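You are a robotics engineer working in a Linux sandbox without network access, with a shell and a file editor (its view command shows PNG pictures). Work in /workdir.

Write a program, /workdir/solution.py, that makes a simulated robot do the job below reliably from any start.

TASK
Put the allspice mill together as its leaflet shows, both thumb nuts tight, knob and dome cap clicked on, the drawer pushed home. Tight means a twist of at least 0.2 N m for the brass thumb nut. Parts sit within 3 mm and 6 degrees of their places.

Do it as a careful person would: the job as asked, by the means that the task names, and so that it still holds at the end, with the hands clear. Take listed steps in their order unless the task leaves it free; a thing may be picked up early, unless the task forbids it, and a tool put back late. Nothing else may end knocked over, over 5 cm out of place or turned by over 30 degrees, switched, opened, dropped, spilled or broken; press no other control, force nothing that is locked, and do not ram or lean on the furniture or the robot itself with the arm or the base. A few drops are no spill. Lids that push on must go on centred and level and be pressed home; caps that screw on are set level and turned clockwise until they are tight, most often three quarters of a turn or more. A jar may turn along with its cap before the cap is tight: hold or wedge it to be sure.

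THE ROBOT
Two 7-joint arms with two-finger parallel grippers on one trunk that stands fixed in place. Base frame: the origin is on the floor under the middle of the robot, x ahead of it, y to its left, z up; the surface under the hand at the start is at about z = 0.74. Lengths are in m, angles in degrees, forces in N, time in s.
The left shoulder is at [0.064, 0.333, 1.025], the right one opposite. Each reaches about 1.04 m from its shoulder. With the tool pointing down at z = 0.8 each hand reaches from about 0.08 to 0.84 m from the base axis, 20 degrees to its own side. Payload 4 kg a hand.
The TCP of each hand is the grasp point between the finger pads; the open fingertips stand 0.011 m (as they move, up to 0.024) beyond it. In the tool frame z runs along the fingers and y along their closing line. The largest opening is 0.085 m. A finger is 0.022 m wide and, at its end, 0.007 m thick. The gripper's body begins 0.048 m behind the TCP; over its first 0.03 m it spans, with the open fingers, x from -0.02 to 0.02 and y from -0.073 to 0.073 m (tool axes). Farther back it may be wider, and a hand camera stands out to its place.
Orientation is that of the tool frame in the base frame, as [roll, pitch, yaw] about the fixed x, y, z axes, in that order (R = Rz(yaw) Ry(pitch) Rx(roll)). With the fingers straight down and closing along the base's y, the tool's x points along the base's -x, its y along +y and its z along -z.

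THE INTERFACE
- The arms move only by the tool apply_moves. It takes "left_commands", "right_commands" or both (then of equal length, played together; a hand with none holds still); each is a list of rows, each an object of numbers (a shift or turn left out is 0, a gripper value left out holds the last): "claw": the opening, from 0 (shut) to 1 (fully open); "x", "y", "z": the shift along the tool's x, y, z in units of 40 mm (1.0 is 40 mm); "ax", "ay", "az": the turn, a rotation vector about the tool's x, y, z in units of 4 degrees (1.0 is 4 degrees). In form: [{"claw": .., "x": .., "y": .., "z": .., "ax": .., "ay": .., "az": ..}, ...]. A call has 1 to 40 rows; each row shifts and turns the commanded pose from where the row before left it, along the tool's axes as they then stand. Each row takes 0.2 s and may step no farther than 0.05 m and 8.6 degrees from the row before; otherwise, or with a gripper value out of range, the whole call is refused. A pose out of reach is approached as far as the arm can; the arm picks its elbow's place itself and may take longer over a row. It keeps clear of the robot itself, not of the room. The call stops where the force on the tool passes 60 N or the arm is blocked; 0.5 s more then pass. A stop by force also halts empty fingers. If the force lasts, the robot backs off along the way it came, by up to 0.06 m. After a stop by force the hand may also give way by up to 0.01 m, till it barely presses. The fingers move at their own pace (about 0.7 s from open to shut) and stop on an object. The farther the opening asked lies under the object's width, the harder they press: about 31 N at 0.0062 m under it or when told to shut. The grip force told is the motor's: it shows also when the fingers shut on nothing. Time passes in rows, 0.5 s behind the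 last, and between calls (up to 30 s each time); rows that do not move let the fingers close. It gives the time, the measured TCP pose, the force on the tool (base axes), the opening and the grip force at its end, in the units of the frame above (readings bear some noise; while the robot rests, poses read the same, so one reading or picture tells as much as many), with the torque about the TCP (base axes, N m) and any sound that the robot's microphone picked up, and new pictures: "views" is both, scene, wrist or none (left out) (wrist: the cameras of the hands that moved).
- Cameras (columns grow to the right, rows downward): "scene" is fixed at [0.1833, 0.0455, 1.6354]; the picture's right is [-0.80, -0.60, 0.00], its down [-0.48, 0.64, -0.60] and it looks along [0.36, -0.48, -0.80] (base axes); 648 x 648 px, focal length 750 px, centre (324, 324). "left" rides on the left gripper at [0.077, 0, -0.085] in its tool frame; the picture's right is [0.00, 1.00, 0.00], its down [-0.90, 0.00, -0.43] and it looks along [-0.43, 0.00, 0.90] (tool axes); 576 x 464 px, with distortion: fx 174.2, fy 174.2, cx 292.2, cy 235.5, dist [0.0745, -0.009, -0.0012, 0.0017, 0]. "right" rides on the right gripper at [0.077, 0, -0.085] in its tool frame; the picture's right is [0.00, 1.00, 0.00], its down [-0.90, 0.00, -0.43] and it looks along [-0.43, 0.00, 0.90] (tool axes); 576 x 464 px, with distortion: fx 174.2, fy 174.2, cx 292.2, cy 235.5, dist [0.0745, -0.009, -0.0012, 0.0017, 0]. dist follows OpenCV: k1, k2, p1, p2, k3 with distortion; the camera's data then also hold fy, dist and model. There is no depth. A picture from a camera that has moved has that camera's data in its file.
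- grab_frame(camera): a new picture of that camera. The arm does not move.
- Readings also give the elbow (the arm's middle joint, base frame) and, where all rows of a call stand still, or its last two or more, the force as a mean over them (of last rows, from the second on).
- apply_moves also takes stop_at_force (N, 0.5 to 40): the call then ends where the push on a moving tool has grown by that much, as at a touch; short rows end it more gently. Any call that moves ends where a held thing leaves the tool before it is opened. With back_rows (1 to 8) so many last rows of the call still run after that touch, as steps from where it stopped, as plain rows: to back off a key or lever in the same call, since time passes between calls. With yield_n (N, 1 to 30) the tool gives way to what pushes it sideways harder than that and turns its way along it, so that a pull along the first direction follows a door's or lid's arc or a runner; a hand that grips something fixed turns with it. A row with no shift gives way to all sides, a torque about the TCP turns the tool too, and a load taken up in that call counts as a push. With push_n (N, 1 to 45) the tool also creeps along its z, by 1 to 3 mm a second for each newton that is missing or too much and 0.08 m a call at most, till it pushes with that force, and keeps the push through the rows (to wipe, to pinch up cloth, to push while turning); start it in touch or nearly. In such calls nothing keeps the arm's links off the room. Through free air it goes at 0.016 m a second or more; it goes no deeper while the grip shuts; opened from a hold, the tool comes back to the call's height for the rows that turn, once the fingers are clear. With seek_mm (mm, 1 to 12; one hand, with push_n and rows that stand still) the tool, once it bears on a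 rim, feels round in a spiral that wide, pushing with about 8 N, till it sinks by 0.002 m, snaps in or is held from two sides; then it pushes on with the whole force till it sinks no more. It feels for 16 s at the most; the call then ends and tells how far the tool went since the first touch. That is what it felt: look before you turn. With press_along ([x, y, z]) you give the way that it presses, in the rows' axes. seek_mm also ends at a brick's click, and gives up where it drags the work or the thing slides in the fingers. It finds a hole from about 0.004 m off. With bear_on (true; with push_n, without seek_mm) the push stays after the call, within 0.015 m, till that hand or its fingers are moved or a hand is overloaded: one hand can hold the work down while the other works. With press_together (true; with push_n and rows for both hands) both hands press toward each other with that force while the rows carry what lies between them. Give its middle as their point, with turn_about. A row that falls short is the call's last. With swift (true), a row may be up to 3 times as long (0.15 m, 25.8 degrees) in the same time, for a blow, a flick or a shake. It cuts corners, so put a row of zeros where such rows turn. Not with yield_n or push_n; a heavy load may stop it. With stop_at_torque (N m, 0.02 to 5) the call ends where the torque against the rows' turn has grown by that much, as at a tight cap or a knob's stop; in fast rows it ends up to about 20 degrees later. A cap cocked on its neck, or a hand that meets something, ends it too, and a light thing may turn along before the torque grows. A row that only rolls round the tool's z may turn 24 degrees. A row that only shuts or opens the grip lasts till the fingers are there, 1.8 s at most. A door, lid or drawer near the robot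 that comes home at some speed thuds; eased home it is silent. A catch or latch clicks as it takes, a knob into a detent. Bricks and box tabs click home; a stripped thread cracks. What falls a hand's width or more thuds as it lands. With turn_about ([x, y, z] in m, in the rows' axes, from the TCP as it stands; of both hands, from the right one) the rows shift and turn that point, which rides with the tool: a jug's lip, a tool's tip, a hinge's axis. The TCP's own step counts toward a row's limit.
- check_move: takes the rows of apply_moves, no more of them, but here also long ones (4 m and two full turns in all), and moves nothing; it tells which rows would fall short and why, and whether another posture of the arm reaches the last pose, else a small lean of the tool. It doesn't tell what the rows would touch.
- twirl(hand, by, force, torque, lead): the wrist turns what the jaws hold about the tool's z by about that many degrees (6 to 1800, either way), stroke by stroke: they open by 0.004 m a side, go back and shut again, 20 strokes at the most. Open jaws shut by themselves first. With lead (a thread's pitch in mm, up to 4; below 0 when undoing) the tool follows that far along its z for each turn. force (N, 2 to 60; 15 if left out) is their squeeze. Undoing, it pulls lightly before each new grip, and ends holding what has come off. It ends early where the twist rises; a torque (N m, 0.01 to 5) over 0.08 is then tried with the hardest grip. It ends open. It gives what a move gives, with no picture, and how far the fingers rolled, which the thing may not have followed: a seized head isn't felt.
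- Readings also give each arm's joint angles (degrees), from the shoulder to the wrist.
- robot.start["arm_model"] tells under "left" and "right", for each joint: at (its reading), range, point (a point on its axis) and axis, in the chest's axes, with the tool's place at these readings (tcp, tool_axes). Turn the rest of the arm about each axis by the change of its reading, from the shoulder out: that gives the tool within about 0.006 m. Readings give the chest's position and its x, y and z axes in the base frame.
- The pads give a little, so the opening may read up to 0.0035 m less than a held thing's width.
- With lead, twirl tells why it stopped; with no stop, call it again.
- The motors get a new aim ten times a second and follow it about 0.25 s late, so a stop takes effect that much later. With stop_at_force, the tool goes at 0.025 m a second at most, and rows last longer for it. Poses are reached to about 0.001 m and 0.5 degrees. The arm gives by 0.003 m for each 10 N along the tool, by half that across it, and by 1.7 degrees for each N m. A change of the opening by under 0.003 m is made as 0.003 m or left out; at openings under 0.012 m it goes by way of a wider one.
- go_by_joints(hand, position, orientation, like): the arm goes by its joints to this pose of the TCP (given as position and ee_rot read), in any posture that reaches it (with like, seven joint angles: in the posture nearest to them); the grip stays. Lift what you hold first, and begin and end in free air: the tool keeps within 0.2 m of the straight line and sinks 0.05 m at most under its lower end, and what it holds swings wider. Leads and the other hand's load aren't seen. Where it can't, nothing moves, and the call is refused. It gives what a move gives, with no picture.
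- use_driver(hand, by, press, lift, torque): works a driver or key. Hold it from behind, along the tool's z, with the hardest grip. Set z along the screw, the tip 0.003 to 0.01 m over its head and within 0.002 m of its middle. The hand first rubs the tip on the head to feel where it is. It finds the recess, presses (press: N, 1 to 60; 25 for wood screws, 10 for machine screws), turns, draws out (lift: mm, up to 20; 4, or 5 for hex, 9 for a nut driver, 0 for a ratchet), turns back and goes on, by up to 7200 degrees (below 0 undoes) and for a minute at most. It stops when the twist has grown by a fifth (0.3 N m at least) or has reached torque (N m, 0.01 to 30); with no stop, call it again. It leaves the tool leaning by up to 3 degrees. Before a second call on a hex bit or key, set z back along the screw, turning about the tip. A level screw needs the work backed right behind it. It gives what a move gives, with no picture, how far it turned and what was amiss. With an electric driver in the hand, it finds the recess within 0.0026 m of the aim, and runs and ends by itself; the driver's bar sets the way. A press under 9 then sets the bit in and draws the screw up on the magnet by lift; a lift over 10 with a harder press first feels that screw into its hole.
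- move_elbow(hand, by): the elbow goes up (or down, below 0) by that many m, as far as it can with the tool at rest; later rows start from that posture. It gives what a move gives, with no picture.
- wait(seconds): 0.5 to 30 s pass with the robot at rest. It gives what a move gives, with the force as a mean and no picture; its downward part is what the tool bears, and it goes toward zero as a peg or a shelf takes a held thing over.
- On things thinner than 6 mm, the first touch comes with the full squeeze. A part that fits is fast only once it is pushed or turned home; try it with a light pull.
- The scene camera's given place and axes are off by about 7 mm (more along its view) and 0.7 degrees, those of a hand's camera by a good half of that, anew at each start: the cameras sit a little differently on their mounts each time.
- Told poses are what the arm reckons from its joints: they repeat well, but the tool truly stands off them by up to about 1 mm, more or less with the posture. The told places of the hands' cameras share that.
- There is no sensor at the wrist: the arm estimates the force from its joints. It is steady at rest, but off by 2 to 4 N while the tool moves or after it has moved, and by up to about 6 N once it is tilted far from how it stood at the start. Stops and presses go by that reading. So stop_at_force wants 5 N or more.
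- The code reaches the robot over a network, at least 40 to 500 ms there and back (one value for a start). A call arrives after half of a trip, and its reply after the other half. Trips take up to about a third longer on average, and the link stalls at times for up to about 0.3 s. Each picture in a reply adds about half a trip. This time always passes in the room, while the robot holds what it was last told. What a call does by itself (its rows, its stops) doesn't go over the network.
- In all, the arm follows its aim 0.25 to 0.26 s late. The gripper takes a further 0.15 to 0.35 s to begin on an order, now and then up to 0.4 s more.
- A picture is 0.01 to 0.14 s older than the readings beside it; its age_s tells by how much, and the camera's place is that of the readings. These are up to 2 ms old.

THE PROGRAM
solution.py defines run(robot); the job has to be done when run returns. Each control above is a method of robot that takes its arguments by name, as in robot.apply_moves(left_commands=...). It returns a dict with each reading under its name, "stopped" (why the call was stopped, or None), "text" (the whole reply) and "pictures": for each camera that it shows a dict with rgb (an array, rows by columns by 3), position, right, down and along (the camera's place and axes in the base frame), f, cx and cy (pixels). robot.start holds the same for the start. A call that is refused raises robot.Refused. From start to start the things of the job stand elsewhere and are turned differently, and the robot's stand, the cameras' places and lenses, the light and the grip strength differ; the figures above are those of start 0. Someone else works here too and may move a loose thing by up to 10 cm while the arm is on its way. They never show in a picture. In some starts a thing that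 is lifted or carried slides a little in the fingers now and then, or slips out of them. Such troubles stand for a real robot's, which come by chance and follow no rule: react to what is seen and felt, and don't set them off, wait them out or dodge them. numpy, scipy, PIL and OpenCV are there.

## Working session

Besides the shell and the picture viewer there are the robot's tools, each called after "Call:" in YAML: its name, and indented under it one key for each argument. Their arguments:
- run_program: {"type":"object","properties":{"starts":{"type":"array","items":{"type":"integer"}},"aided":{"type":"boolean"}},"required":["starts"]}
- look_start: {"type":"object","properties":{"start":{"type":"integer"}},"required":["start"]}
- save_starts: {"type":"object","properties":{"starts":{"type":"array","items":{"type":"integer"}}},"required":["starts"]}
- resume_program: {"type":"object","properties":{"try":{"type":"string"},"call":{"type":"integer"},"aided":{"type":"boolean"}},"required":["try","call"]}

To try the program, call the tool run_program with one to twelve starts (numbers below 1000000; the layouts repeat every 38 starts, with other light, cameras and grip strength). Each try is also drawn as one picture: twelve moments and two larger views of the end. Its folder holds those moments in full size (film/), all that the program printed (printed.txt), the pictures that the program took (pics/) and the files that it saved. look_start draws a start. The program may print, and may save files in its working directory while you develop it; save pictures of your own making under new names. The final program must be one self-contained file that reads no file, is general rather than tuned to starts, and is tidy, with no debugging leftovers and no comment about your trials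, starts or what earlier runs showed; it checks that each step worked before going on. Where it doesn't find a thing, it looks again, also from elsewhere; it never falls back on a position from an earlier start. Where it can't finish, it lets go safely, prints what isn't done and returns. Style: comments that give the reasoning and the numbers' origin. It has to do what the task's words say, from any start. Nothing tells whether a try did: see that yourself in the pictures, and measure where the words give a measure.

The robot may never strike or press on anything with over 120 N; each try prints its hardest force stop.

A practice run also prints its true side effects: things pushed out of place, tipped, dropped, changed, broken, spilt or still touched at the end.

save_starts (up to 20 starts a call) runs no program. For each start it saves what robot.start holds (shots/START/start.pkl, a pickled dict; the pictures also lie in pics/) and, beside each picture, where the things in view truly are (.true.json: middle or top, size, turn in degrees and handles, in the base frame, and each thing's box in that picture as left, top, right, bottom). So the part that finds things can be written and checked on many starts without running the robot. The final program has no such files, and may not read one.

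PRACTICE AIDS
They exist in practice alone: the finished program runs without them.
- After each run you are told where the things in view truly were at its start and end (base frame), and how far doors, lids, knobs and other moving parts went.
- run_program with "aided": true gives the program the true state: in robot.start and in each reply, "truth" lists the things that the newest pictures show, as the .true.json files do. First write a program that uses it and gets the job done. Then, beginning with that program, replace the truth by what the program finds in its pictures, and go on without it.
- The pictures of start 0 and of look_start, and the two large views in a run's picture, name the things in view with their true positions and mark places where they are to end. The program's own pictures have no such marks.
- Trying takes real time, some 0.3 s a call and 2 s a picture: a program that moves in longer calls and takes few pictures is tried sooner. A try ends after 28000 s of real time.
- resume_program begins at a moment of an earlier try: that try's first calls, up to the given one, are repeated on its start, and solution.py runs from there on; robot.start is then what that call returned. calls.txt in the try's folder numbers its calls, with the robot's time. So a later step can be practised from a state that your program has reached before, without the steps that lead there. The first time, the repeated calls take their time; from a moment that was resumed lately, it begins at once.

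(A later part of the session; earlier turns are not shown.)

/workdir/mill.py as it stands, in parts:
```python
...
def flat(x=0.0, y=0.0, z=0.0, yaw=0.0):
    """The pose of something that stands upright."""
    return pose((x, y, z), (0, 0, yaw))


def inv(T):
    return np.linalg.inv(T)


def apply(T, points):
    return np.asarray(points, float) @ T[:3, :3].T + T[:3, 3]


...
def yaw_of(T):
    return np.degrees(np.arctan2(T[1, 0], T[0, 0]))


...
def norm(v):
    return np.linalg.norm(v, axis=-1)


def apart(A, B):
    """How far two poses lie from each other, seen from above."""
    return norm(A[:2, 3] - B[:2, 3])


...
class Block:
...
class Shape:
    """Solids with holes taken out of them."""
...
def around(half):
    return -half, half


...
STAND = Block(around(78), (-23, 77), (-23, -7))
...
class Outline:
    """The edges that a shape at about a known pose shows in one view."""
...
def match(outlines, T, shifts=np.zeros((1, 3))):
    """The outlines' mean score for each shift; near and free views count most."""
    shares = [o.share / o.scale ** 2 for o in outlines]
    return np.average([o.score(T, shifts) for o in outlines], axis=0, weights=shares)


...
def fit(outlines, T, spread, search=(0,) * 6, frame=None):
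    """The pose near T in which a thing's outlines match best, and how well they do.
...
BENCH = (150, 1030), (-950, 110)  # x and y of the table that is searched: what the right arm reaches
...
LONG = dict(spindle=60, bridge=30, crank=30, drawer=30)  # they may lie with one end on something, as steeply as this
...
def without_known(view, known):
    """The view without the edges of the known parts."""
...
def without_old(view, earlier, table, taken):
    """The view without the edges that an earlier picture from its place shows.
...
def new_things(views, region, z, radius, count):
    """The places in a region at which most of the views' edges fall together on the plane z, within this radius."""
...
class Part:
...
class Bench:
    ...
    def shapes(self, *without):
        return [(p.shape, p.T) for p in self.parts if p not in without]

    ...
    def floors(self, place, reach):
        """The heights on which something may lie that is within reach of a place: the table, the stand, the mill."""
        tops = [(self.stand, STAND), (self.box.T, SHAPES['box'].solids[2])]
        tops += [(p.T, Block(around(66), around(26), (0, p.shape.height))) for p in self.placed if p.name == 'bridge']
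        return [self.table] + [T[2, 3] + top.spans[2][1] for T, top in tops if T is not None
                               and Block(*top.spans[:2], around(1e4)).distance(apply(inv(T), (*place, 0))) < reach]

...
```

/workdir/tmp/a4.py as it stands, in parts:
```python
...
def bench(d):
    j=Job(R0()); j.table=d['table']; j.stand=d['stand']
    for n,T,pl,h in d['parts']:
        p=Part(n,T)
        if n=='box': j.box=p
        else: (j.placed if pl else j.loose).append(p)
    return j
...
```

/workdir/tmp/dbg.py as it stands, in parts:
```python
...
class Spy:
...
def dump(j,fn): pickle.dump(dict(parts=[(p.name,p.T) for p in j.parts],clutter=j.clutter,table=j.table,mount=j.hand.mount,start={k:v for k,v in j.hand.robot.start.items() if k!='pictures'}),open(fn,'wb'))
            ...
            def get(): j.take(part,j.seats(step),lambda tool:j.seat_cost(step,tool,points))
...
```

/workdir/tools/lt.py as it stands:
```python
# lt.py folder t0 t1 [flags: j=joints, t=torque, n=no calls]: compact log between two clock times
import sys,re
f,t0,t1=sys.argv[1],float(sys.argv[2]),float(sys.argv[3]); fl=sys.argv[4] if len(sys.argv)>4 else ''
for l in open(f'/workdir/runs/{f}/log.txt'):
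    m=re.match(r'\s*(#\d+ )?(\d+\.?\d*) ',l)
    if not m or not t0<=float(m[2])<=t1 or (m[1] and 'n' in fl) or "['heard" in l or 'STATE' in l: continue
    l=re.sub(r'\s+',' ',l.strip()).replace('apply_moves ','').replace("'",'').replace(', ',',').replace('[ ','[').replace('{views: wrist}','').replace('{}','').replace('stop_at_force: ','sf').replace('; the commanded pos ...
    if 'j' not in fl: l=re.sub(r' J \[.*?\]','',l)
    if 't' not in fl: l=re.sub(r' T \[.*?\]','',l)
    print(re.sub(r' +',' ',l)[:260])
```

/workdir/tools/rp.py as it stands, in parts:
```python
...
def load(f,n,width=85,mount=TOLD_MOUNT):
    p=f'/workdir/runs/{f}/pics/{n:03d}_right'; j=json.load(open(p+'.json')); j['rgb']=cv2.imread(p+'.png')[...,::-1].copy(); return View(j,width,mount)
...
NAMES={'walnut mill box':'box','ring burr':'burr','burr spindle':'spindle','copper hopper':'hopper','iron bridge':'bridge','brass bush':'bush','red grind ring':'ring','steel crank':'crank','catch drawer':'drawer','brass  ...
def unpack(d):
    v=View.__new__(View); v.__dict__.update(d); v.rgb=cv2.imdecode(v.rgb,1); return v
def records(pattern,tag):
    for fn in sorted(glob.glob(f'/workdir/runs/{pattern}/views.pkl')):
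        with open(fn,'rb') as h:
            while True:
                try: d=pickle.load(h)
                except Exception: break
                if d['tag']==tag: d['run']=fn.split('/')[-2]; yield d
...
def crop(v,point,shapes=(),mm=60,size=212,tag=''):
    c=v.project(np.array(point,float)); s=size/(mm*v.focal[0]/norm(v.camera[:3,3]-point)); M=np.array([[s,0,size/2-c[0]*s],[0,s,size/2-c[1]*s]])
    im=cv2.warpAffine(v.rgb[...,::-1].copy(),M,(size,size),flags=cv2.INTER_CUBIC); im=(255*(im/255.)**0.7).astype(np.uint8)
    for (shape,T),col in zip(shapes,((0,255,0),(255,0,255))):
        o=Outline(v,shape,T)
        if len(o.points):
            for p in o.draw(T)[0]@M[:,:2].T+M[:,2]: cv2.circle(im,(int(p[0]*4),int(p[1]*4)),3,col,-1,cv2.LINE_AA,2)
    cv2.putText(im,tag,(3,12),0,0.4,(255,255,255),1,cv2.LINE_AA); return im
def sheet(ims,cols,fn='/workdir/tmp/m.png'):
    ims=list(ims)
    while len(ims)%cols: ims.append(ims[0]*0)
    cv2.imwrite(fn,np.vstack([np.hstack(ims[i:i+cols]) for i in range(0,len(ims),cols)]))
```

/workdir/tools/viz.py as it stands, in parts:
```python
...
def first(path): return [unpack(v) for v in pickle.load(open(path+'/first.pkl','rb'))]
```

View /workdir/tmp/m.png

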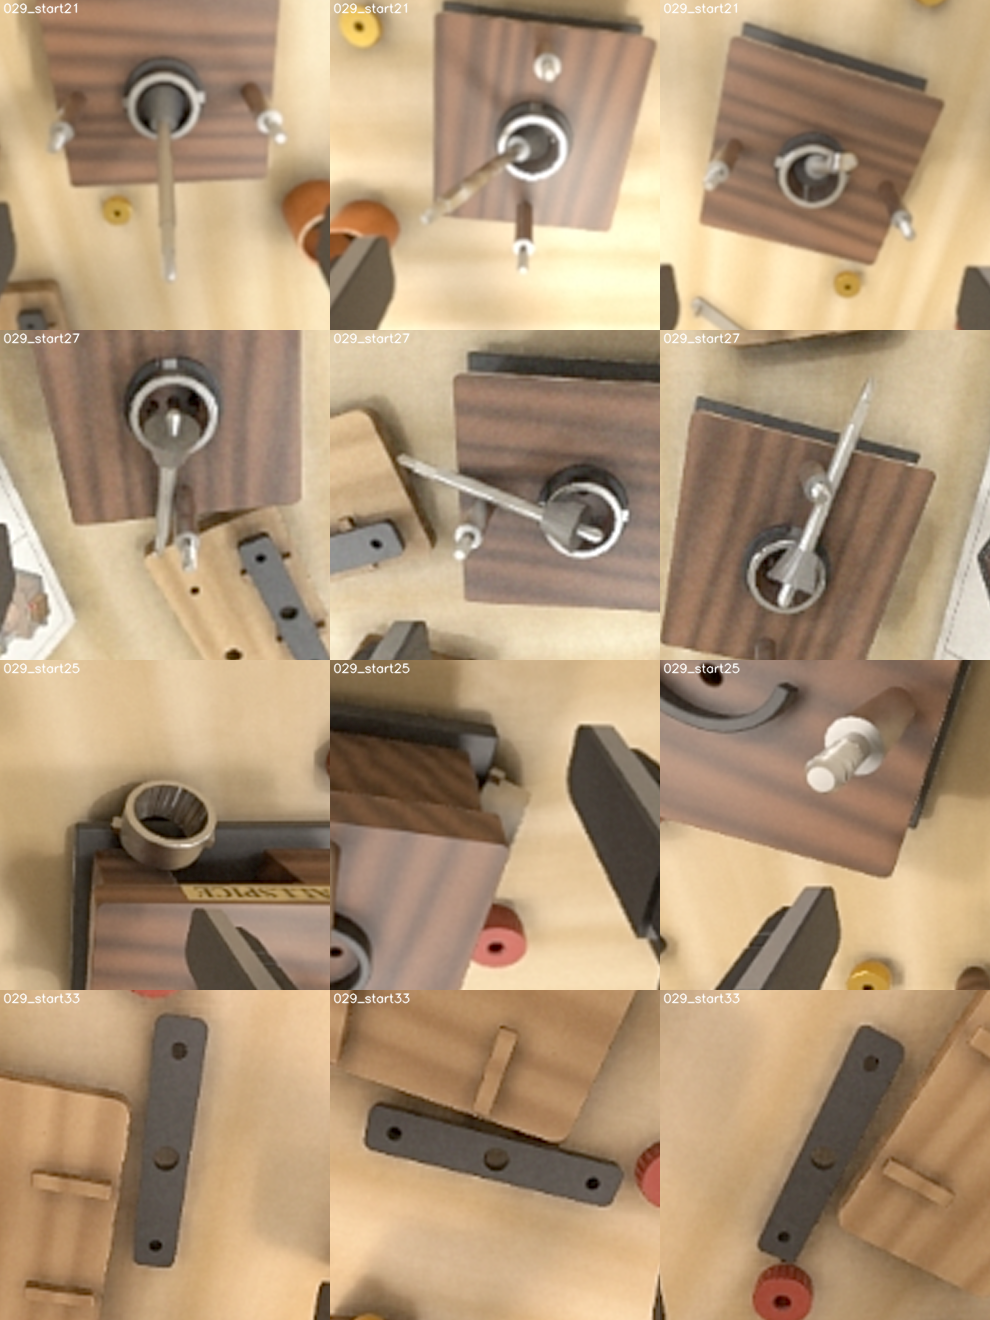

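```bash
cd /workdir && sed -n 1,181p src/a_geometry.py; sed -n 1,107p src/e_search.py; cat tmp/n3.py
```

```text
import collections
import copy
import functools
import itertools

import cv2
import numpy as np
from scipy import ndimage
from scipy.spatial.transform import Rotation

cv2.setNumThreads(1)

# ---------------------------------------------------------------------------
# Poses: 4 x 4 matrices, in millimetres and degrees
# ---------------------------------------------------------------------------

UP = np.array([0.0, 0.0, 1.0])


def pose(place=(0, 0, 0), turn=(0, 0, 0)):
    """A pose from a place and a rotation vector."""
    T = np.eye(4)
    T[:3, :3] = cv2.Rodrigues(np.radians(np.asarray(turn, float)))[0]
    T[:3, 3] = place
    return T


def flat(x=0.0, y=0.0, z=0.0, yaw=0.0):
    """The pose of something that stands upright."""
    return pose((x, y, z), (0, 0, yaw))


def inv(T):
    return np.linalg.inv(T)


def apply(T, points):
    return np.asarray(points, float) @ T[:3, :3].T + T[:3, 3]


def moved(T, shift):
    return pose(shift) @ T


def turn_of(T):
    return np.degrees(Rotation.from_matrix(T[:3, :3]).as_rotvec())


def yaw_of(T):
    return np.degrees(np.arctan2(T[1, 0], T[0, 0]))


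def lean_of(T):
    return np.degrees(np.arccos(np.clip(T[2, 2], -1, 1)))


def wrap(angle, period=360):
    return (angle + period / 2) % period - period / 2


def norm(v):
    return np.linalg.norm(v, axis=-1)


def apart(A, B):
    """How far two poses lie from each other, seen from above."""
    return norm(A[:2, 3] - B[:2, 3])


# ---------------------------------------------------------------------------
# Solids: they tell how far a point is from them, and where a camera sees edges
# ---------------------------------------------------------------------------

def line(a, b, step):
    """Points along a straight edge and its direction; the rounded ends are left out."""
    a, b = np.array(a, float), np.array(b, float)
    length = norm(b - a)
    share = (np.arange(n := max(int(length / step), 1)) + 1) / (n + 1)
    return np.hstack([a + share[:, None] * (b - a), np.tile((b - a) / length, (n, 1))])


class Block:
    def __init__(self, x, y, z):
        self.spans = x, y, z
        self.middle = np.mean(self.spans, axis=1)
        self.half = np.abs(np.diff(self.spans)[:, 0]) / 2

    def distance(self, points):
        out = np.abs(points - self.middle) - self.half
        return np.maximum(np.maximum(out[..., 0], out[..., 1]), out[..., 2])

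    def corners(self):
        return np.array(list(itertools.product(*self.spans)), float)

    def edges(self, eye, step):
        return np.vstack([line(a, b, step) for a, b in itertools.combinations(self.corners(), 2) if np.sum(a != b) == 1])


class Lathe:
    """A turned shape, given by (radius, height) pairs from the foot up; `at` is its pose in the part."""

    def __init__(self, *profile, at=flat()):
        self.r, self.z = np.array(profile, float).T
        self.at, self.back = at, inv(at)

    def distance(self, points):
        x, y, z = np.moveaxis(apply(self.back, points), -1, 0)
        return np.maximum(np.hypot(x, y) - np.interp(z, self.z, self.r), np.maximum(self.z[0] - z, z - self.z[-1]))

    def corners(self):
        a = np.radians(np.arange(0, 360, 30))
        return apply(self.at, np.vstack([np.c_[r * np.cos(a), r * np.sin(a), z + 0 * a] for r, z in zip(self.r, self.z)]))

    def edges(self, eye, step):
        ex, ey, ez = apply(self.back, eye)
        off, bearing = max(np.hypot(ex, ey), 1e-3), np.arctan2(ey, ex)
        sides = np.c_[np.diff(self.z), -np.diff(self.r)]
        normals = np.vstack([(0, -1), sides / norm(sides)[:, None], (0, 1)])
        found = []
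        for i, (r, z) in enumerate(zip(self.r, self.z)):
            # A rim shows if it is sharp, or where the surface turns away from the eye.
            a = np.linspace(0, 2 * np.pi, max(int(2 * np.pi * r / step), 4), endpoint=False)
            c, s = np.cos(bearing + a), np.sin(bearing + a)
            below, above = (nr * (off * np.cos(a) - r) + nz * (ez - z) > 0 for nr, nz in normals[i:i + 2])
            shows = (below != above) | (normals[i] @ normals[i + 1] < 0.6)
            found.append(np.c_[r * c, r * s, z + 0 * a, -s, c, 0 * a][shows])
            # The flank above it shows along the two lines that the eye grazes.
            nr, nz = normals[i + 1]
            if nr > 0 and abs(graze := (nr * r - nz * (ez - z)) / (nr * off)) < 1:
                for b in (bearing - np.arccos(graze), bearing + np.arccos(graze)):
                    ends = [(self.r[j] * np.cos(b), self.r[j] * np.sin(b), self.z[j]) for j in (i, i + 1)]
                    found.append(line(*ends, step))
        e = np.vstack(found)
        return np.hstack([apply(self.at, e[:, :3]), e[:, 3:] @ self.at[:3, :3].T])


def cylinder(r, z0, z1, x=0, y=0):
    return Lathe((r, z0), (r, z1), at=flat(x, y))


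class Shape:
    """Solids with holes taken out of them."""

    def __init__(self, *solids, holes=()):
        self.solids, self.holes = solids, holes
        self.points = np.vstack([s.corners() for s in solids])
        self.middle = (self.points.min(axis=0) + self.points.max(axis=0)) / 2
        self.height = self.points[:, 2].max()
        self.radius = norm(self.points[:, :2]).max()

    def distance(self, points):
        d = np.min([s.distance(points) for s in self.solids], axis=0)
        for hole in self.holes:
            d = np.maximum(d, -hole.distance(points))
        return d

    def on_surface(self, points):
        """Which points are neither buried nor in thin air."""
        inside = self.distance(points[:, None] + Block(*[(-0.3, 0.3)] * 3).corners()) < 0
        return inside.any(axis=1) & ~inside.all(axis=1)

    def hides(self, points, eye):
        """Which of the points lie behind this shape, found by walking their lines of sight."""
        way = (eye - points) / norm(eye - points)[:, None]
        size = np.hypot(self.radius, self.height)
        walked = np.maximum(-np.sum(points * way, axis=1) - size, 0.6)
        hidden = np.zeros(len(points), bool)
        going = np.flatnonzero(norm(np.cross(points, way)) < size)
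        while len(going):
            at = points[going] + walked[going, None] * way[going]
            d = self.distance(at)
            hidden[going] = d < -0.1
            walked[going] += np.maximum(d, 0.6 + walked[going] / 20)
            going = going[(d >= -0.1) & (np.sum(at * way[going], axis=1) < size)]
        return hidden

    def edges(self, eye, step):
        """Points on the edges that show from the eye, each with the edge's direction."""
        e = np.vstack([s.edges(eye, step) for s in (*self.solids, *self.holes)])
        e = e[self.on_surface(e[:, :3])]
        return e[~self.hides(e[:, :3], eye)]


# ---------------------------------------------------------------------------
# Finding things on the table
# ---------------------------------------------------------------------------

CELL = 2.0  # mm; about what a pixel covers from the survey's height
BENCH = (150, 1030), (-950, 110)  # x and y of the table that is searched: what the right arm reaches


class Plan:
    """The pictures laid over each other as a plan of the table, cut at any height.

    Edges that lie at that height fall on each other and stay; all others smear."""

    def __init__(self, views, region=BENCH):
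        self.views = views
        self.origin = np.array(region)[:, 0]
        self.size = tuple(int(np.ceil((hi - lo) / CELL / 4)) * 4 for lo, hi in region)
        self.cuts = {}

    def layers(self, z):
        """Each picture as it falls on the plane z, with weights that favour near and steep views."""
        xs, ys = (lo + CELL * (np.arange(0, n, 4) + 1.5) for lo, n in zip(self.origin, self.size))
        points = np.dstack([*np.meshgrid(xs, ys), np.full((len(ys), len(xs)), z)])
        for view in self.views:
            way = view.camera[:3, 3] - points
            weight = (way[..., 2] * 300 / norm(way) ** 2) ** 3 * (way @ view.camera[:3, 2] < -0.3 * norm(way))
            uv, weight = (cv2.resize(a.astype(np.float32), self.size) for a in (view.project(points), weight))
            yield sample(view.rgb, uv), weight * cv2.erode(sample(view.free, uv, cv2.INTER_NEAREST), None)

    def cut(self, z):
        if z not in self.cuts:
            field, total = 0, 0.01
            for rgb, weight in self.layers(z):
                field, total = field + edge_field(rgb) * weight[..., None], total + weight
            self.cuts[z] = cv2.GaussianBlur(field / total[..., None], None, 0.6)
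        return self.cuts[z]

    def candidates(self, shape, foot, levels, period, count):
        """Poses in which the edges that a shape has at these levels match the cuts there."""
        edges = np.vstack([s.edges(np.array([0, 0, 1e4]), 1.0) for s in (*shape.solids, *shape.holes)])
        edges = edges[(shape.on_surface(edges[:, :3])) & (np.abs(edges[:, 5]) < 0.1)]
        layers = [edges[np.abs(edges[:, 2] - level) < 2.5] for level in levels]
        half = int(shape.radius / CELL) + 2
        fields = [cv2.copyMakeBorder(self.cut(foot + level), *[half] * 4, cv2.BORDER_CONSTANT) for level in levels]
        best, yaws = np.full(self.size[::-1], -1, np.float32), np.zeros(self.size[::-1])
        for yaw in np.arange(0, period, 5) if period else [0]:
            score = 0
            for field, layer in zip(fields, layers):
                points, along = apply(flat(yaw=yaw), layer[:, :3]), apply(flat(yaw=yaw), layer[:, 3:])
                stencil = np.zeros((2 * half + 1, 2 * half + 1, 2), np.float32)
                cells = np.round(points[:, 1::-1] / CELL).astype(int).T + half
                np.add.at(stencil, tuple(cells), np.c_[along[:, 1] ** 2 - along[:, 0] ** 2, -2 * along[:, 0] * along[:, 1]])
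                score = score + cv2.matchTemplate(field, stencil / sum(map(len, layers)), cv2.TM_CCORR)
            yaws[score > best] = yaw
            best = np.maximum(best, score)
        found = []
        for _ in range(count):
            _, score, _, (i, j) = cv2.minMaxLoc(best)
            found.append((score, flat(*(self.origin + CELL * np.array([i, j])), foot, yaws[j, i])))
            cv2.circle(best, (i, j), 6, -1, -1)
        return found


def best_outlines(views, shape, T, hidden_by=(), count=4):
    """The shape's outlines in the views that show it largest and most freely."""
    middle = apply(T, (0, 0, shape.height / 2))

    def merit(view):
        way = view.camera[:3, 3] - middle
        u, v = view.project(middle).astype(int)
        inside = way @ view.camera[:3, 2] < -40 and 0 <= v < view.rgb.shape[0] and 0 <= u < view.rgb.shape[1]
        return way[2] / norm(way) ** 2 if inside and view.free[v, u] else 0

    ranked = sorted(((merit(v), i) for i, v in enumerate(views)), reverse=True)
    outlines = (Outline(views[i], shape, T, hidden_by) for m, i in ranked if m > 0.4 * ranked[0][0])
    return list(itertools.islice((o for o in outlines if o.share > 0.5), count))


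def tint(outlines, T):
    """A thing's colour against the table around it: log ratios of brightness, red to green and blue to green."""
    ratios = []
    for outline in outlines:
        view = outline.view
        hull = cv2.convexHull(outline.draw(T)[0].astype(np.float32))
        x, y, w, h = cv2.boundingRect(hull)
        x, y = max(x - 12, 0), max(y - 12, 0)
        window = np.s_[y:y + h + 24, x:x + w + 24]
        rgb, free = view.rgb[window], view.free[window] > 0
        mask = cv2.fillConvexPoly(np.zeros(free.shape, np.uint8), np.round(hull - (x, y)).astype(np.int32), 1)
        inside, outside = cv2.erode(mask, None) > 0, free & (cv2.dilate(mask, None, iterations=3) == 0)
        if inside.any() and outside.any():
            ratios.append(np.log((np.median(rgb[inside], axis=0) + 10) / (np.median(rgb[outside], axis=0) + 10)))
    r, g, b = np.median(ratios, axis=0) if ratios else np.zeros(3)
    return np.array([g, r - g, b - g])


def contrast(views, shape, T, bright, dark, channel=0):
    """How much brighter a thing is at some of its points than at others, in the views that show them all."""
    points, found = np.array([*bright, *dark], float), []
    for view in views:
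        uv = view.project(apply(T, points))[None]
        if sample(view.free, uv, cv2.INTER_NEAREST).all() and not shape.hides(points, apply(inv(T), view.camera[:3, 3])).any():
            level = (np.log(sample(view.rgb, uv)[0] + 25.0) @ CHANNELS.T)[:, channel]
            found.append(level[:len(bright)].mean() - level[len(bright):].mean())
    return float(np.median(found)) if found else None
exec(open('tools/rp.py').read())
if not os.path.exists('tmp/exlab.pkl'):
    R=pickle.load(open('tmp/exam0.pkl','rb'))+pickle.load(open('tmp/exam1.pkl','rb'))
    for d in R: d.pop('view')
    pickle.dump(R,open('tmp/exlab.pkl','wb'))
R=pickle.load(open('tmp/exlab.pkl','rb')); F={}
for k in (0,1,3): F.update(pickle.load(open(f'tmp/fin{k}.pkl','rb')))
def mid(name,T): return apply(T,SHAPES[name].middle)
def verdict(d,T):
    """ok / wrong / absent"""
    name=d['name']; g=mid(name,d['guess']); t=truth_near(d,name,g); c=np.array(t['centre'])*1000
    stale=d['run'][-2:] in('20','28','34','35') and d['run'].startswith('028') and d['clock']>{'20':510,'28':400,'34':360,'35':420}[d['run'][-2:]]
    if stale: return 'stale'
    if norm(c[:2]-g[:2])>40: return 'absent'
    if T is None: return 'none'
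    tilt=t['tilt']; lean=lean_of(T)
    if name in('ring','hopper'): tilt=min(tilt,180-tilt); lean=min(lean,180-lean)
    if norm(mid(name,T)-c)>6 or abs(tilt-lean)>12: return 'wrong'
    if 'found' in d and name in('burr','nut','bush','cap','knob') and abs(lean_of(d['guess'])-90)<8 and T[:3,2]@d['guess'][:3,2]<0: return 'flip'
    return 'ok'
def ev(f,tau,pw=1):
    # mean over views of summed evidence (mm of edge), near views weigh more
    w=np.array([1/p[3]**2 for p in f['per']]); return float(np.average([(p[0]*(1-f['off'])-f['sunk']/20-tau)*p[1]**pw for p in f['per']],weights=w)) if len(w) else -9
m=lambda f:f['merit']*(1-f['off'])-f['sunk']/20
if __name__=='__main__':
  for tag,key in [('old',lambda f:m(f) if f['rank']<10 else -9),('all',m)]+[(f'ev{t} p{pw}',lambda f,t=t,pw=pw:ev(f,t,pw)) for t,pw in((0,1),(.1,1),(.2,1),(.3,1),(0,.5),(.1,.5),(.2,.5),(0,.3))]:
    C=collections.Counter(); bad=[]
    for i,d in enumerate(R):
        f=max(F[i],key=key) if F[i] else None; v=verdict(d,f and f['T']); 
        acc=f is not None and m(f)>=0.3
        C[v,acc]+=1
        if v not in('ok','stale') and acc or v=='ok' and not acc: bad.append(f"{i}{d['name']}:{v}{m(f):.2f}")
    print(tag,dict(C)); print('    ',' '.join(bad))
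```

```bash
cd /workdir && export OMP_NUM_THREADS=1 OPENBLAS_NUM_THREADS=1 && cat > tmp/f3.py <<'E'
exec(open('tools/rp.py').read())
import glob,time
def bench_of(d):
    run=d['run']; b=Bench(None); b.table=d['table']; b.stand=d['stand']; b.box=Part('box',d['parts'][0][1])
    b.placed=[Part(n,T) for n,T,pl,h in d['parts'] if pl]; b.loose=[Part(n,T) for n,T,pl,h in d['parts'][1:] if not pl]
    b.first_views=[unpack(v) for v in pickle.load(open(f'runs/{run}/first.pkl','rb'))]
    b.laid_out=[Part(n,T) for n,T in pickle.load(open(f'runs/{run}/bench.pkl','rb'))['parts']]
    return b
def lost_truth(d,b,name):
    c=[t for t in d['truth'] if NAMES.get(t['name'])==name]
    own=[p for p in b.parts if p.name==name]
    return max(c,key=lambda t:min([norm(np.array(t['centre'][:2])*1000-p.T[:2,3]) for p in own],default=0))
if __name__=='__main__':
  seen=set(); out=[]
  for d in records('029_*','sweep'):
    if not d['lost']: continue
    b=bench_of(d); name=d['lost'][-1]; t=lost_truth(d,b,name); c=np.array(t['centre'])*1000
    key=d['run'],name,tuple((c/10).round())
    if key in seen: continue
    seen.add(key); out.append(d)
    part=Part(name,flat()); known=b.shapes(); sw=[unpack(v) for v in d['view']]
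    taken=[old.points for old in b.laid_out if all(apart(old.T,p.T)>1.5 for p in b.parts)]
    views=[without_known(without_old(v,f,b.table,taken),known) for v,f in zip(sw,b.first_views)]
    size=max(part.shape.radius,part.shape.height/2)*(0.6 if name in LONG else 1)
    places,middle=new_things(views,BENCH,b.table+12,size,5),b.box.T[:2,3]; tags=[f't{i}' for i in range(len(places))]
    for k,floor in enumerate(b.floors(middle,0)[1:]):
        more=new_things(views,np.add.outer(middle,around(90)),floor+12,size,2); places+=more; tags+=[f'm{k}{i}' for i in range(len(more))]
    ds=[norm(p-c[:2]) for p in places]; i=int(np.argmin(ds))
    print(len(out)-1,d['run'][-2:],round(d['clock']),name,'box frame',apply(inv(b.box.T),c).round(),'tilt',t['tilt'],'| nearest lead',tags[i],round(ds[i]),'of',len(places),flush=True)
  pickle.dump(out,open('tmp/sweeps29.pkl','wb'))
E
timeout 550 python3 tmp/f3.py
```

```text
0 20 174 hopper box frame [ -84. -129.   23.] tilt 0 | nearest lead t0 10 of 7
1 20 286 bridge box frame [-188.   48.   27.] tilt 0 | nearest lead t0 22 of 6
2 21 192 spindle box frame [  0.  20. 118.] tilt 22 | nearest lead m00 13 of 6
3 22 193 burr box frame [-314.   55.   10.] tilt 0 | nearest lead t0 3 of 7
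4 22 885 knob box frame [-145.  -15.   14.] tilt 0 | nearest lead t0 1 of 9
5 22 1032 drawer box frame [-150.  116.   20.] tilt 0 | nearest lead t0 16 of 8
6 23 141 burr box frame [ 148. -166.   10.] tilt 0 | nearest lead t0 4 of 7
7 23 271 hopper box frame [-130. -143.   23.] tilt 0 | nearest lead t0 6 of 7
8 23 410 bridge box frame [ -1.   0. 118.] tilt 0 | nearest lead t2 24 of 6
9 24 158 burr box frame [-1. -0. 78.] tilt 0 | nearest lead m00 6 of 7
10 25 263 burr box frame [ 28. -76.  22.] tilt 61 | nearest lead t0 12 of 7
11 27 193 spindle box frame [-45.   9.  81.] tilt 113 | nearest lead t4 33 of 6
12 28 217 spindle box frame [-160.   16.   24.] tilt 76 | nearest lead t0 11 of 7
13 28 399 bridge box frame [-152.  -23.   22.] tilt 10 | nearest lead t0 48 of 7
14 28 542 nut box frame [200. -73.   7.] tilt 0 | nearest lead t0 4 of 9
15 28 820 nut box frame [290.  65.   7.] tilt 0 | nearest lead t0 1 of 9
16 28 1113 bush box frame [-91. -65.  10.] tilt 90 | nearest lead t0 3 of 9
17 28 1573 crank box frame [116. -11.   7.] tilt 176 | nearest lead t0 7 of 7
18 32 167 burr box frame [174. -22.  11.] tilt 0 | nearest lead t0 7 of 5
19 32 564 nut box frame [ 102. -166.   11.] tilt 37 | nearest lead t1 11 of 9
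20 32 872 bush box frame [-67. -85.  11.] tilt 0 | nearest lead t0 1 of 9
21 32 1041 crank box frame [-132.  -47.   10.] tilt 0 | nearest lead t1 13 of 7
22 32 1184 knob box frame [146.  54.  15.] tilt 0 | nearest lead t0 9 of 9
23 32 1362 drawer box frame [  -7. -165.   21.] tilt 0 | nearest lead t0 18 of 7
24 33 222 bridge box frame [ 223. -276.    4.] tilt 0 | nearest lead t0 47 of 6
25 33 388 ring box frame [ 136. -164.    7.] tilt 0 | nearest lead t0 4 of 7
26 35 163 burr box frame [241. 138.  11.] tilt 0 | nearest lead t0 2 of 3
27 35 302 hopper box frame [-131.  -39.   24.] tilt 0 | nearest lead t0 6 of 4
28 35 444 bridge box frame [ -1.  -1. 119.] tilt 0 | nearest lead t1 15 of 4
29 37 158 burr box frame [ 299. -219.   10.] tilt 0 | nearest lead t0 5 of 3
30 37 235 burr box frame [ 264. -154.   10.] tilt 0 | nearest lead t0 2 of 7
31 37 391 hopper box frame [  19. -162.   23.] tilt 0 | nearest lead t0 1 of 4
32 37 485 hopper box frame [  21. -142.   23.] tilt 0 | nearest lead t0 3 of 4
33 37 670 nut box frame [211. -18.   7.] tilt 0 | nearest lead t0 1 of 8
34 37 1134 bush box frame [-151.  163.   13.] tilt 180 | nearest lead t3 5 of 9
```

```bash
cd /workdir && python3 tools/lt.py 029_start37 105 245 n | cut -c1-190; echo; python3 tools/lt.py 029_start37 1080 1200 n | cut -c1-190
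```

```text
106 TROUBLE the burr slipped out of the fingers
158 locate burr 20 [460. -620.] [740.] merit 0.59 mid [462.2 -615.2 749.2] lean 0 axis 0 yaw 0 cpu 1.1
158 locate burr 20 [797. -321.] [740. 807.] merit 0.00 mid [796.7 -321.5 750. ] lean 0 axis 0 yaw 0 cpu 2.2
158 locate burr 20 [741. -243.] [740. 756. 807.] merit 0.00 mid [740.7 -243.5 750. ] lean 0 axis 0 yaw 0 cpu 3.0
183 locate burr 3 [462. -615.] [740.] merit 0.00 mid [462.2 -615.2 750. ] lean 0 axis 0 yaw 0 cpu 1.1
183 examine burr False rest 0 truth [529. -586. 750.] foot 740 yaw 8.0 tilt 0
183 TROUBLE the burr isnt to be found
183 searched burr False truth [529. -586. 750.] foot 740 yaw 8.0 tilt 0 in box frame [([264.0,-154.0,10.0],0)]

1083 TROUBLE the bush slipped out of the fingers
1134 locate bush 20 [684. -132.] [740. 756.] merit 0.33 mid [680.5 -136.7 749.3] lean 87 axis -89 yaw 91 cpu 1.0
1134 locate bush 20 [684. -200.] [740. 756.] merit 0.18 mid [686.3 -192.4 749.6] lean 88 axis 91 yaw -89 cpu 1.2
1134 locate bush 20 [740. -198.] [740. 756.] merit 0.25 mid [738.4 -198.4 749.6] lean 180 axis 0 yaw 180 cpu 1.2
1134 locate bush 20 [884. -196.] [740.] merit 0.00 mid [884. -196. 749.6] lean 0 axis 0 yaw 0 cpu 0.7
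1134 locate bush 20 [224. 60.] [740.] merit 0.00 mid [224. 60. 749.6] lean 0 axis 0 yaw 0 cpu 0.5
1134 locate bush 20 [681. -243.] [740. 756. 807. 862.] merit 0.20 mid [687.1 -231.7 749.3] lean 90 axis -177 yaw -168 cpu 2.3
1134 locate bush 20 [737. -243.] [740. 756. 807. 862.] merit 0.00 mid [737.1 -243.5 749.6] lean 0 axis 0 yaw 0 cpu 2.7
1134 locate bush 20 [693. -267.] [740. 756. 807. 862.] merit 0.00 mid [693.1 -267.5 749.6] lean 0 axis 0 yaw 0 cpu 3.0
1134 locate bush 20 [731. -267.] [740. 756. 807. 862.] merit 0.00 mid [731.1 -267.5 749.6] lean 0 axis 0 yaw 0 cpu 2.9
1168 locate bush 3 [680. -137.] [740. 756.] merit 0.18 mid [667.2 -138. 750.2] lean 84 axis -90 yaw 90 cpu 1.4
1168 locate bush 3 [667. -138.] [740. 756.] merit 0.18 mid [667.2 -138. 750.3] lean 84 axis -89 yaw 90 cpu 1.3
1168 examine bush False rest 0 truth [880. -199. 753.] foot 743 yaw 153.0 tilt 180
1183 locate bush 3 [738. -198.] [740. 756.] merit 0.17 mid [743.9 -197.4 749.3] lean 90 axis 4 yaw 2 cpu 1.4
1183 examine bush False rest 0 truth [880. -199. 753.] foot 743 yaw 153.0 tilt 180
1197 locate bush 3 [687. -232.] [740. 756.] merit 0.13 mid [702.3 -232.2 748.7] lean 89 axis -89 yaw 90 cpu 1.7
1197 locate bush 3 [702. -232.] [740. 756.] merit 0.16 mid [713.3 -249.7 765.3] lean 86 axis -97 yaw 82 cpu 1.5
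1197 examine bush False rest 0 truth [880. -199. 753.] foot 743 yaw 153.0 tilt 180
1197 TROUBLE the bush isnt to be found
1197 searched bush False truth [880. -199. 753.] foot 743 yaw 153.0 tilt 180 in box frame [([-151.0,163.0,13.0],180)]
```

```bash
cd /workdir && python3 tools/lt.py 029_start28 1905 2100 | cut -c1-170 | head -70
```

```text
#608 1906.0 n=1 claw=23 -> [647.1 -418.6 926.8] [-180.0,-0.2,-98.6] F [0.8,-0.76,1.85] w 0.0248 18.0
#609 1907.3 n=1 claw=48 -> [647.1 -418.6 926.8] [-180.0,-0.2,-98.6] F [0.78,-0.76,1.84] w 0.0479 0.0
#610 1908.4 n=2 -> [647.6 -419.3 967.2] [-180.0,-0.3,-98.6] F [1.6,-0.5,-0.9] w 0.0479 0.1
#611 1909.9 n=1 claw=55 -> [646.4 -418.3 967.1] [-179.8,0.2,-98.6] F [1.2,-0.4,-0.3] w 0.0547 0.0
1910 box q 0.64 [-0.15 0.04] -0.05
1910 part crank 1 q 0.75 [2.2 -0.5 150.5 -0. 0.1 0.4] truth [652. -383. 898.] foot 886 yaw -98.0 tilt 2 box yaw -98.6
#612 1914.5 n=18 claw=65 -> [484.8 -278.2 836.5] [-179.9,-19.9,-8.7] F [0.67,-0.12,-0.47] w 0.0648 0.0
1914 spot drawer True merit 0.70 moved [-0.48 0.2 ] -0.1 tool yaw 171 tilt -20
#613 1917.7 n=11 {sf6} -> [483.8 -276.8 796.1] [-179.9,-19.9,-8.7] F [0.3,-1.2,0.7] w 0.0648 0.0
#614 1919.4 n=5 {sf6} -> [484.4 -277.3 780.6] [179.8,-20.3,-8.6] F [-0.9,-0.3,1.3] w 0.0648 0.3
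#615 1920.9 n=1 claw=42 -> [484.8 -276.7 781. ] [179.8,-20.3,-8.6] F [-1.1,-0.57,1.37] w 0.0518 22.1
#616 1924.0 n=11 -> [526.3 -327.7 793.5] [-179.9,-20.3,-8.8] F [-0.2,-1.5,0.1] w 0.0518 22.4
1924 hold drawer 1 kept [0.2 -0.5 0. ] slid [0.2 -0.6 0.1] gain 0.03 w 51.8 yaw 171 tilt -20 TRUE [1.4 -0.8 -0.4] tilt 0 (thought 0)
1924 box q 0.55 [-0.52 -0.24] 0.33
#617 1925.3 n=1 -> [526.1 -328.1 793.4] [179.6,-20.0,-8.1] F [0.4,-0.3,-0.6] w 0.0518 22.2
#618 1926.6 n=3 claw=66 -> [533.6 -329.8 793.1] [179.7,-20.5,-8.5] F [-1.3,-0.3,0.2] w 0.0659 0.0
1927 DROP drawer row 0 from (box frame) [0. -118. 13.]
#619 1928.3 n=5 -> [533.7 -329.7 793.1] [179.7,-20.5,-8.4] F [-1.68,0.06,-0.06] w 0.0659 0.1
#620 1930.3 n=1 claw=0 -> [533.7 -329.7 793.2] [179.8,-20.5,-8.5] F [-1.55,0.26,0.08] w 0.0518 25.0
#621 1931.5 n=2 {sf6} -> [534.1 -330. 793.3] [179.8,-20.3,-8.3] F [-5.2,0.2,1.9] w 0.0518 24.5
#622 1932.8 n=12 {sf6} -> [534.3 -329.9 793.5] [179.8,-20.0,-8.4] F [-1.9,-0.4,0.3] w 0.0518 24.5 stopped in row 3: the force on the tool changed by as much as was asked;
#623 1945.1 n=3 {push_n: 9,seek_mm: 3} -> [537.9 -335. 800. ] [-179.3,-17.8,-8.5] F [-6.79,0.87,1.66] w 0.0518 25.2 the right tool went since the first touch: [0.0034,-0.
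#624 1960.0 n=3 {push_n: 9,seek_mm: 3} -> [547.3 -333.5 809. ] [-180.0,-14.5,-8.3] F [-6.76,0.77,2.54] w 0.0518 24.8 the right tool went since the first touch: [0.0094,0.
#625 1964.3 n=3 {push_n: 9,seek_mm: 3} -> [555.1 -334.1 814.8] [179.8,-9.1,-9.6] F [-7.06,-0.21,2.18] w 0.0518 24.4 the right tool went since the first touch: [0.0072,-0.
1964 sink drawer False calls 9 off (box frame) [1.5 -26.4 21.1] F [0.2 -1.3 -1.3]
#626 1965.6 n=3 -> [534.3 -331.4 814.5] [179.8,-9.2,-9.6] F [1.9,-0.2,-0.8] w 0.0518 24.8
#627 1966.9 n=2 -> [526.6 -328.6 795.2] [179.7,-20.4,-7.9] F [2.5,-0.2,2.3] w 0.0518 24.5
1967 hold drawer 1 kept [0.4 -0.3 -0.3] slid [-2.2 -1.5 -1.6] gain 0.21 w 51.8 yaw 172 tilt -20 TRUE [-11.1 -0.5 6.3] tilt 4 (thought 0) SLID
#628 1969.6 n=9 -> [495.9 -327.8 818.4] [179.8,-20.2,-7.9] F [-0.3,-0.5,-0.9] w 0.0518 24.2
1970 hold drawer 2 kept [0.4 -0.3 -0.3] slid [-2.2 -1.5 -1.4] gain 0.24 w 51.8 yaw 172 tilt -20 TRUE [-10.3 0.2 6.9] tilt 4 (thought 0) SLID
#629 1972.6 n=9 -> [526.5 -328.9 794.3] [179.8,-20.4,-7.9] F [1.6,-0.7,-0.4] w 0.0518 24.9
1973 box q 0.53 [0.07 0.04] -0.05
#630 1973.6 n=1 -> [527. -328.4 793.4] [179.6,-21.6,-8.4] F [0.4,-0.6,-1.3] w 0.0518 24.9
#631 1974.7 n=2 {sf6} -> [527.3 -328.3 792.9] [179.6,-21.7,-8.3] F [1.0,-0.9,-0.9] w 0.0518 24.8 stopped in row 2: the force on the tool changed by as much as was asked; 
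#632 1991.4 n=3 {push_n: 9,seek_mm: 4} -> [540.5 -335. 800.8] [179.6,-20.8,-8.0] F [-7.16,1.29,1.55] w 0.0518 24.8 the right tool went since the first touch: [0.0043,-0.0
#633 2004.9 n=3 {push_n: 9,seek_mm: 4} -> [551.4 -346.7 811. ] [175.6,-20.2,-6.0] F [-7.56,1.14,2.3] w 0.0518 24.9 the right tool went since the first touch: [0.0109,-0.0
#634 2021.8 n=3 {push_n: 9,seek_mm: 4} -> [552.6 -346.6 808.7] [174.4,-20.1,-5.5] F [-7.24,0.53,1.93] w 0.0518 24.9 the right tool went since the first touch: [0.0013,0.0
2022 sink drawer False calls 5 off (box frame) [17.9 -22.4 15.8] F [-7.9 -2.7 6.9]
#635 2023.2 n=3 -> [531.8 -341.6 808.3] [174.7,-20.8,-5.6] F [3.0,-1.7,1.7] w 0.0518 24.8
#636 2025.8 n=8 -> [529.1 -327.7 795.2] [179.6,-22.0,-8.5] F [-2.8,0.6,8.7] w 0.0518 24.7
2026 hold drawer 1 kept [0.1 0. -0.5] slid [-4.7 7.2 -9.3] gain 0.19 w 51.8 yaw 171 tilt -22 TRUE [-14.4 -0.1 2.8] tilt 7 (thought 2) SLID
#637 2028.6 n=9 -> [499.4 -327.7 817.2] [179.6,-21.5,-8.4] F [1.1,-0.3,2.0] w 0.0518 25.2
2029 hold drawer 2 kept [0.2 0.1 -0.5] slid [-3.3 8.3 -11.9] gain 0.16 w 51.8 yaw 171 tilt -22 TRUE [-14.4 -0.1 2.9] tilt 8 (thought 1) SLID
#638 2031.5 n=9 -> [529.6 -327.9 794.5] [179.7,-22.1,-8.4] F [-0.9,-0.5,3.1] w 0.0518 24.8
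2032 box q 0.56 [1.05 -1.35] 1.07
#639 2033.3 n=2 -> [522.6 -331.1 801.4] [179.5,-32.0,-7.1] F [-1.1,-1.0,-0.4] w 0.0518 24.4
2033 hold drawer 1 kept [0.2 -0.1 -0.4] slid [-6.2 -3.4 -7.4] gain 0.27 w 51.8 yaw 173 tilt -32 TRUE [-13.9 -0.4 2.8] tilt 4 (thought 12) SLID
#640 2036.1 n=9 -> [492.5 -331.5 826.4] [179.8,-32.2,-7.3] F [-0.6,-1.8,1.2] w 0.0518 24.5
2036 hold drawer 2 kept [-0. 0. -0.1] slid [-6.2 -3.4 -7.2] gain 0.23 w 51.8 yaw 173 tilt -32 TRUE [-13.9 -0.6 2.8] tilt 4 (thought 12) SLID
#641 2038.9 n=9 -> [522.8 -331.3 801.7] [179.4,-32.1,-7.2] F [0.8,0.1,-0.3] w 0.0518 24.6
2039 box q 0.59 [-0.07 0.32] 0.02
#642 2039.8 n=1 -> [523.1 -330.4 792.8] [-179.9,-27.5,-7.0] F [1.2,0.1,-0.3] w 0.0518 25.2
#643 2041.3 n=4 {sf6} -> [532.2 -331. 792.6] [-179.9,-27.5,-7.0] F [-0.3,-1.2,-0.3] w 0.0518 24.9
#644 2043.1 n=4 {sf6} -> [538.6 -332.6 792.7] [-179.4,-27.0,-7.7] F [-1.2,-0.7,0.0] w 0.0518 25.0 stopped in row 4: the force on the tool changed by as much as was asked;
#645 2044.6 n=3 {sf6} -> [538.5 -332.9 792.4] [-179.2,-27.1,-7.8] F [-0.7,-0.8,0.1] w 0.0518 25.1 stopped in row 3: the force on the tool changed by as much as was asked;
#646 2061.9 n=3 {push_n: 9,seek_mm: 5} -> [543.6 -337.4 801.6] [178.4,-26.9,-6.5] F [-7.26,0.29,1.64] w 0.0518 24.6 the right tool went since the first touch: [0.0049,-0.
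#647 2078.8 n=3 {push_n: 9,seek_mm: 5} -> [551.2 -331.7 804.5] [173.7,-26.4,-3.7] F [-7.92,0.59,3.77] w 0.0518 25.2 the right tool went since the first touch: [0.0075,0.0
#648 2087.8 n=3 {push_n: 9,seek_mm: 5} -> [557. -335.9 807.2] [175.8,-26.6,-4.6] F [-8.03,0.22,2.77] w 0.0518 24.8 the right tool went since the first touch: [0.006,-0.00
2088 sink drawer False calls 7 off (box frame) [4. -23.3 14.5] F [-0.1 -0.3 -0.6]
#649 2089.8 n=3 -> [531. -332.7 805.4] [175.8,-26.5,-4.6] F [2.4,-1.0,0.0] w 0.0518 24.5
2090 TROUBLE the drawer doesnt go into its place
#650 2093.0 n=10 -> [490.5 -277.4 835.6] [-179.6,-27.5,-8.8] F [0.6,-0.4,0.1] w 0.0518 25.0
2093 hold drawer 1 kept [-0.2 0. 0.2] slid [-5.1 -1.7 -9.7] gain 0.08 w 51.8 yaw 171 tilt -28 TRUE [-17.1 0.2 -7.6] tilt 27 (thought 7) SLID
#651 2095.3 n=7 -> [461.2 -276.8 860.7] [-179.6,-27.5,-8.8] F [0.3,-0.3,-0.7] w 0.0518 25.0
2095 hold drawer 2 kept [-0.1 0. 0.1] slid [-5.3 -1.9 -5.1] gain 0.06 w 51.8 yaw 171 tilt -28 TRUE [-17.9 -0.1 -7.8] tilt 27 (thought 7) SLID
#652 2097.8 n=7 -> [490.4 -277.8 835.3] [-179.8,-27.8,-8.7] F [0.4,0.2,0.2] w 0.0518 24.9
#653 2099.2 n=1 -> [485.4 -276. 805.3] [-179.9,-20.7,-8.9] F [-1.4,0.0,15.3] w 0.0518 24.7
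2099 end cpu 712
```

```bash
cd /workdir && export OMP_NUM_THREADS=1 OPENBLAS_NUM_THREADS=1 && cat > tmp/f4.py <<'E'
exec(open('tools/rp.py').read())
ims=[]
S=Shape(STAND,*[Block((x-3,x+3),around(17),(-7,0)) for x in around(35)])
for run,name,k in (('029_start33','bridge',0),('029_start21','spindle',2),('029_start37','bush',0)):
    ds=[d for d in records(run,'examine') if d['name']==name]; d=ds[k]; T=d['stand']
    vs=[unpack(v) for v in d['view']]
    ims+=[crop(v,apply(T,(0,25,-7)),[(S,T)],200,400,run) for v in vs]
    out=[Outline(v,Shape(STAND),T) for v in vs]
    T2,m=fit(out,T,(3,3,3,0,0,2),(3,3,3,0,0,0)); print(run,(inv(T)@T2)[:3,3],yaw_of(inv(T)@T2),m,match(out,T))
sheet(ims,3)
E
python3 tmp/f4.py
```

```text
029_start33 [-0.02  0.07 -0.59] 0.08833209305636408 0.701567272125641 [0.7]
029_start21 [ 0.1  -0.55  0.23] 0.0645943905251877 0.6533586036735027 [0.64]
029_start37 [-0.41 -0.19  0.  ] 0.014284287620699259 0.6331358073083134 [0.61]
```

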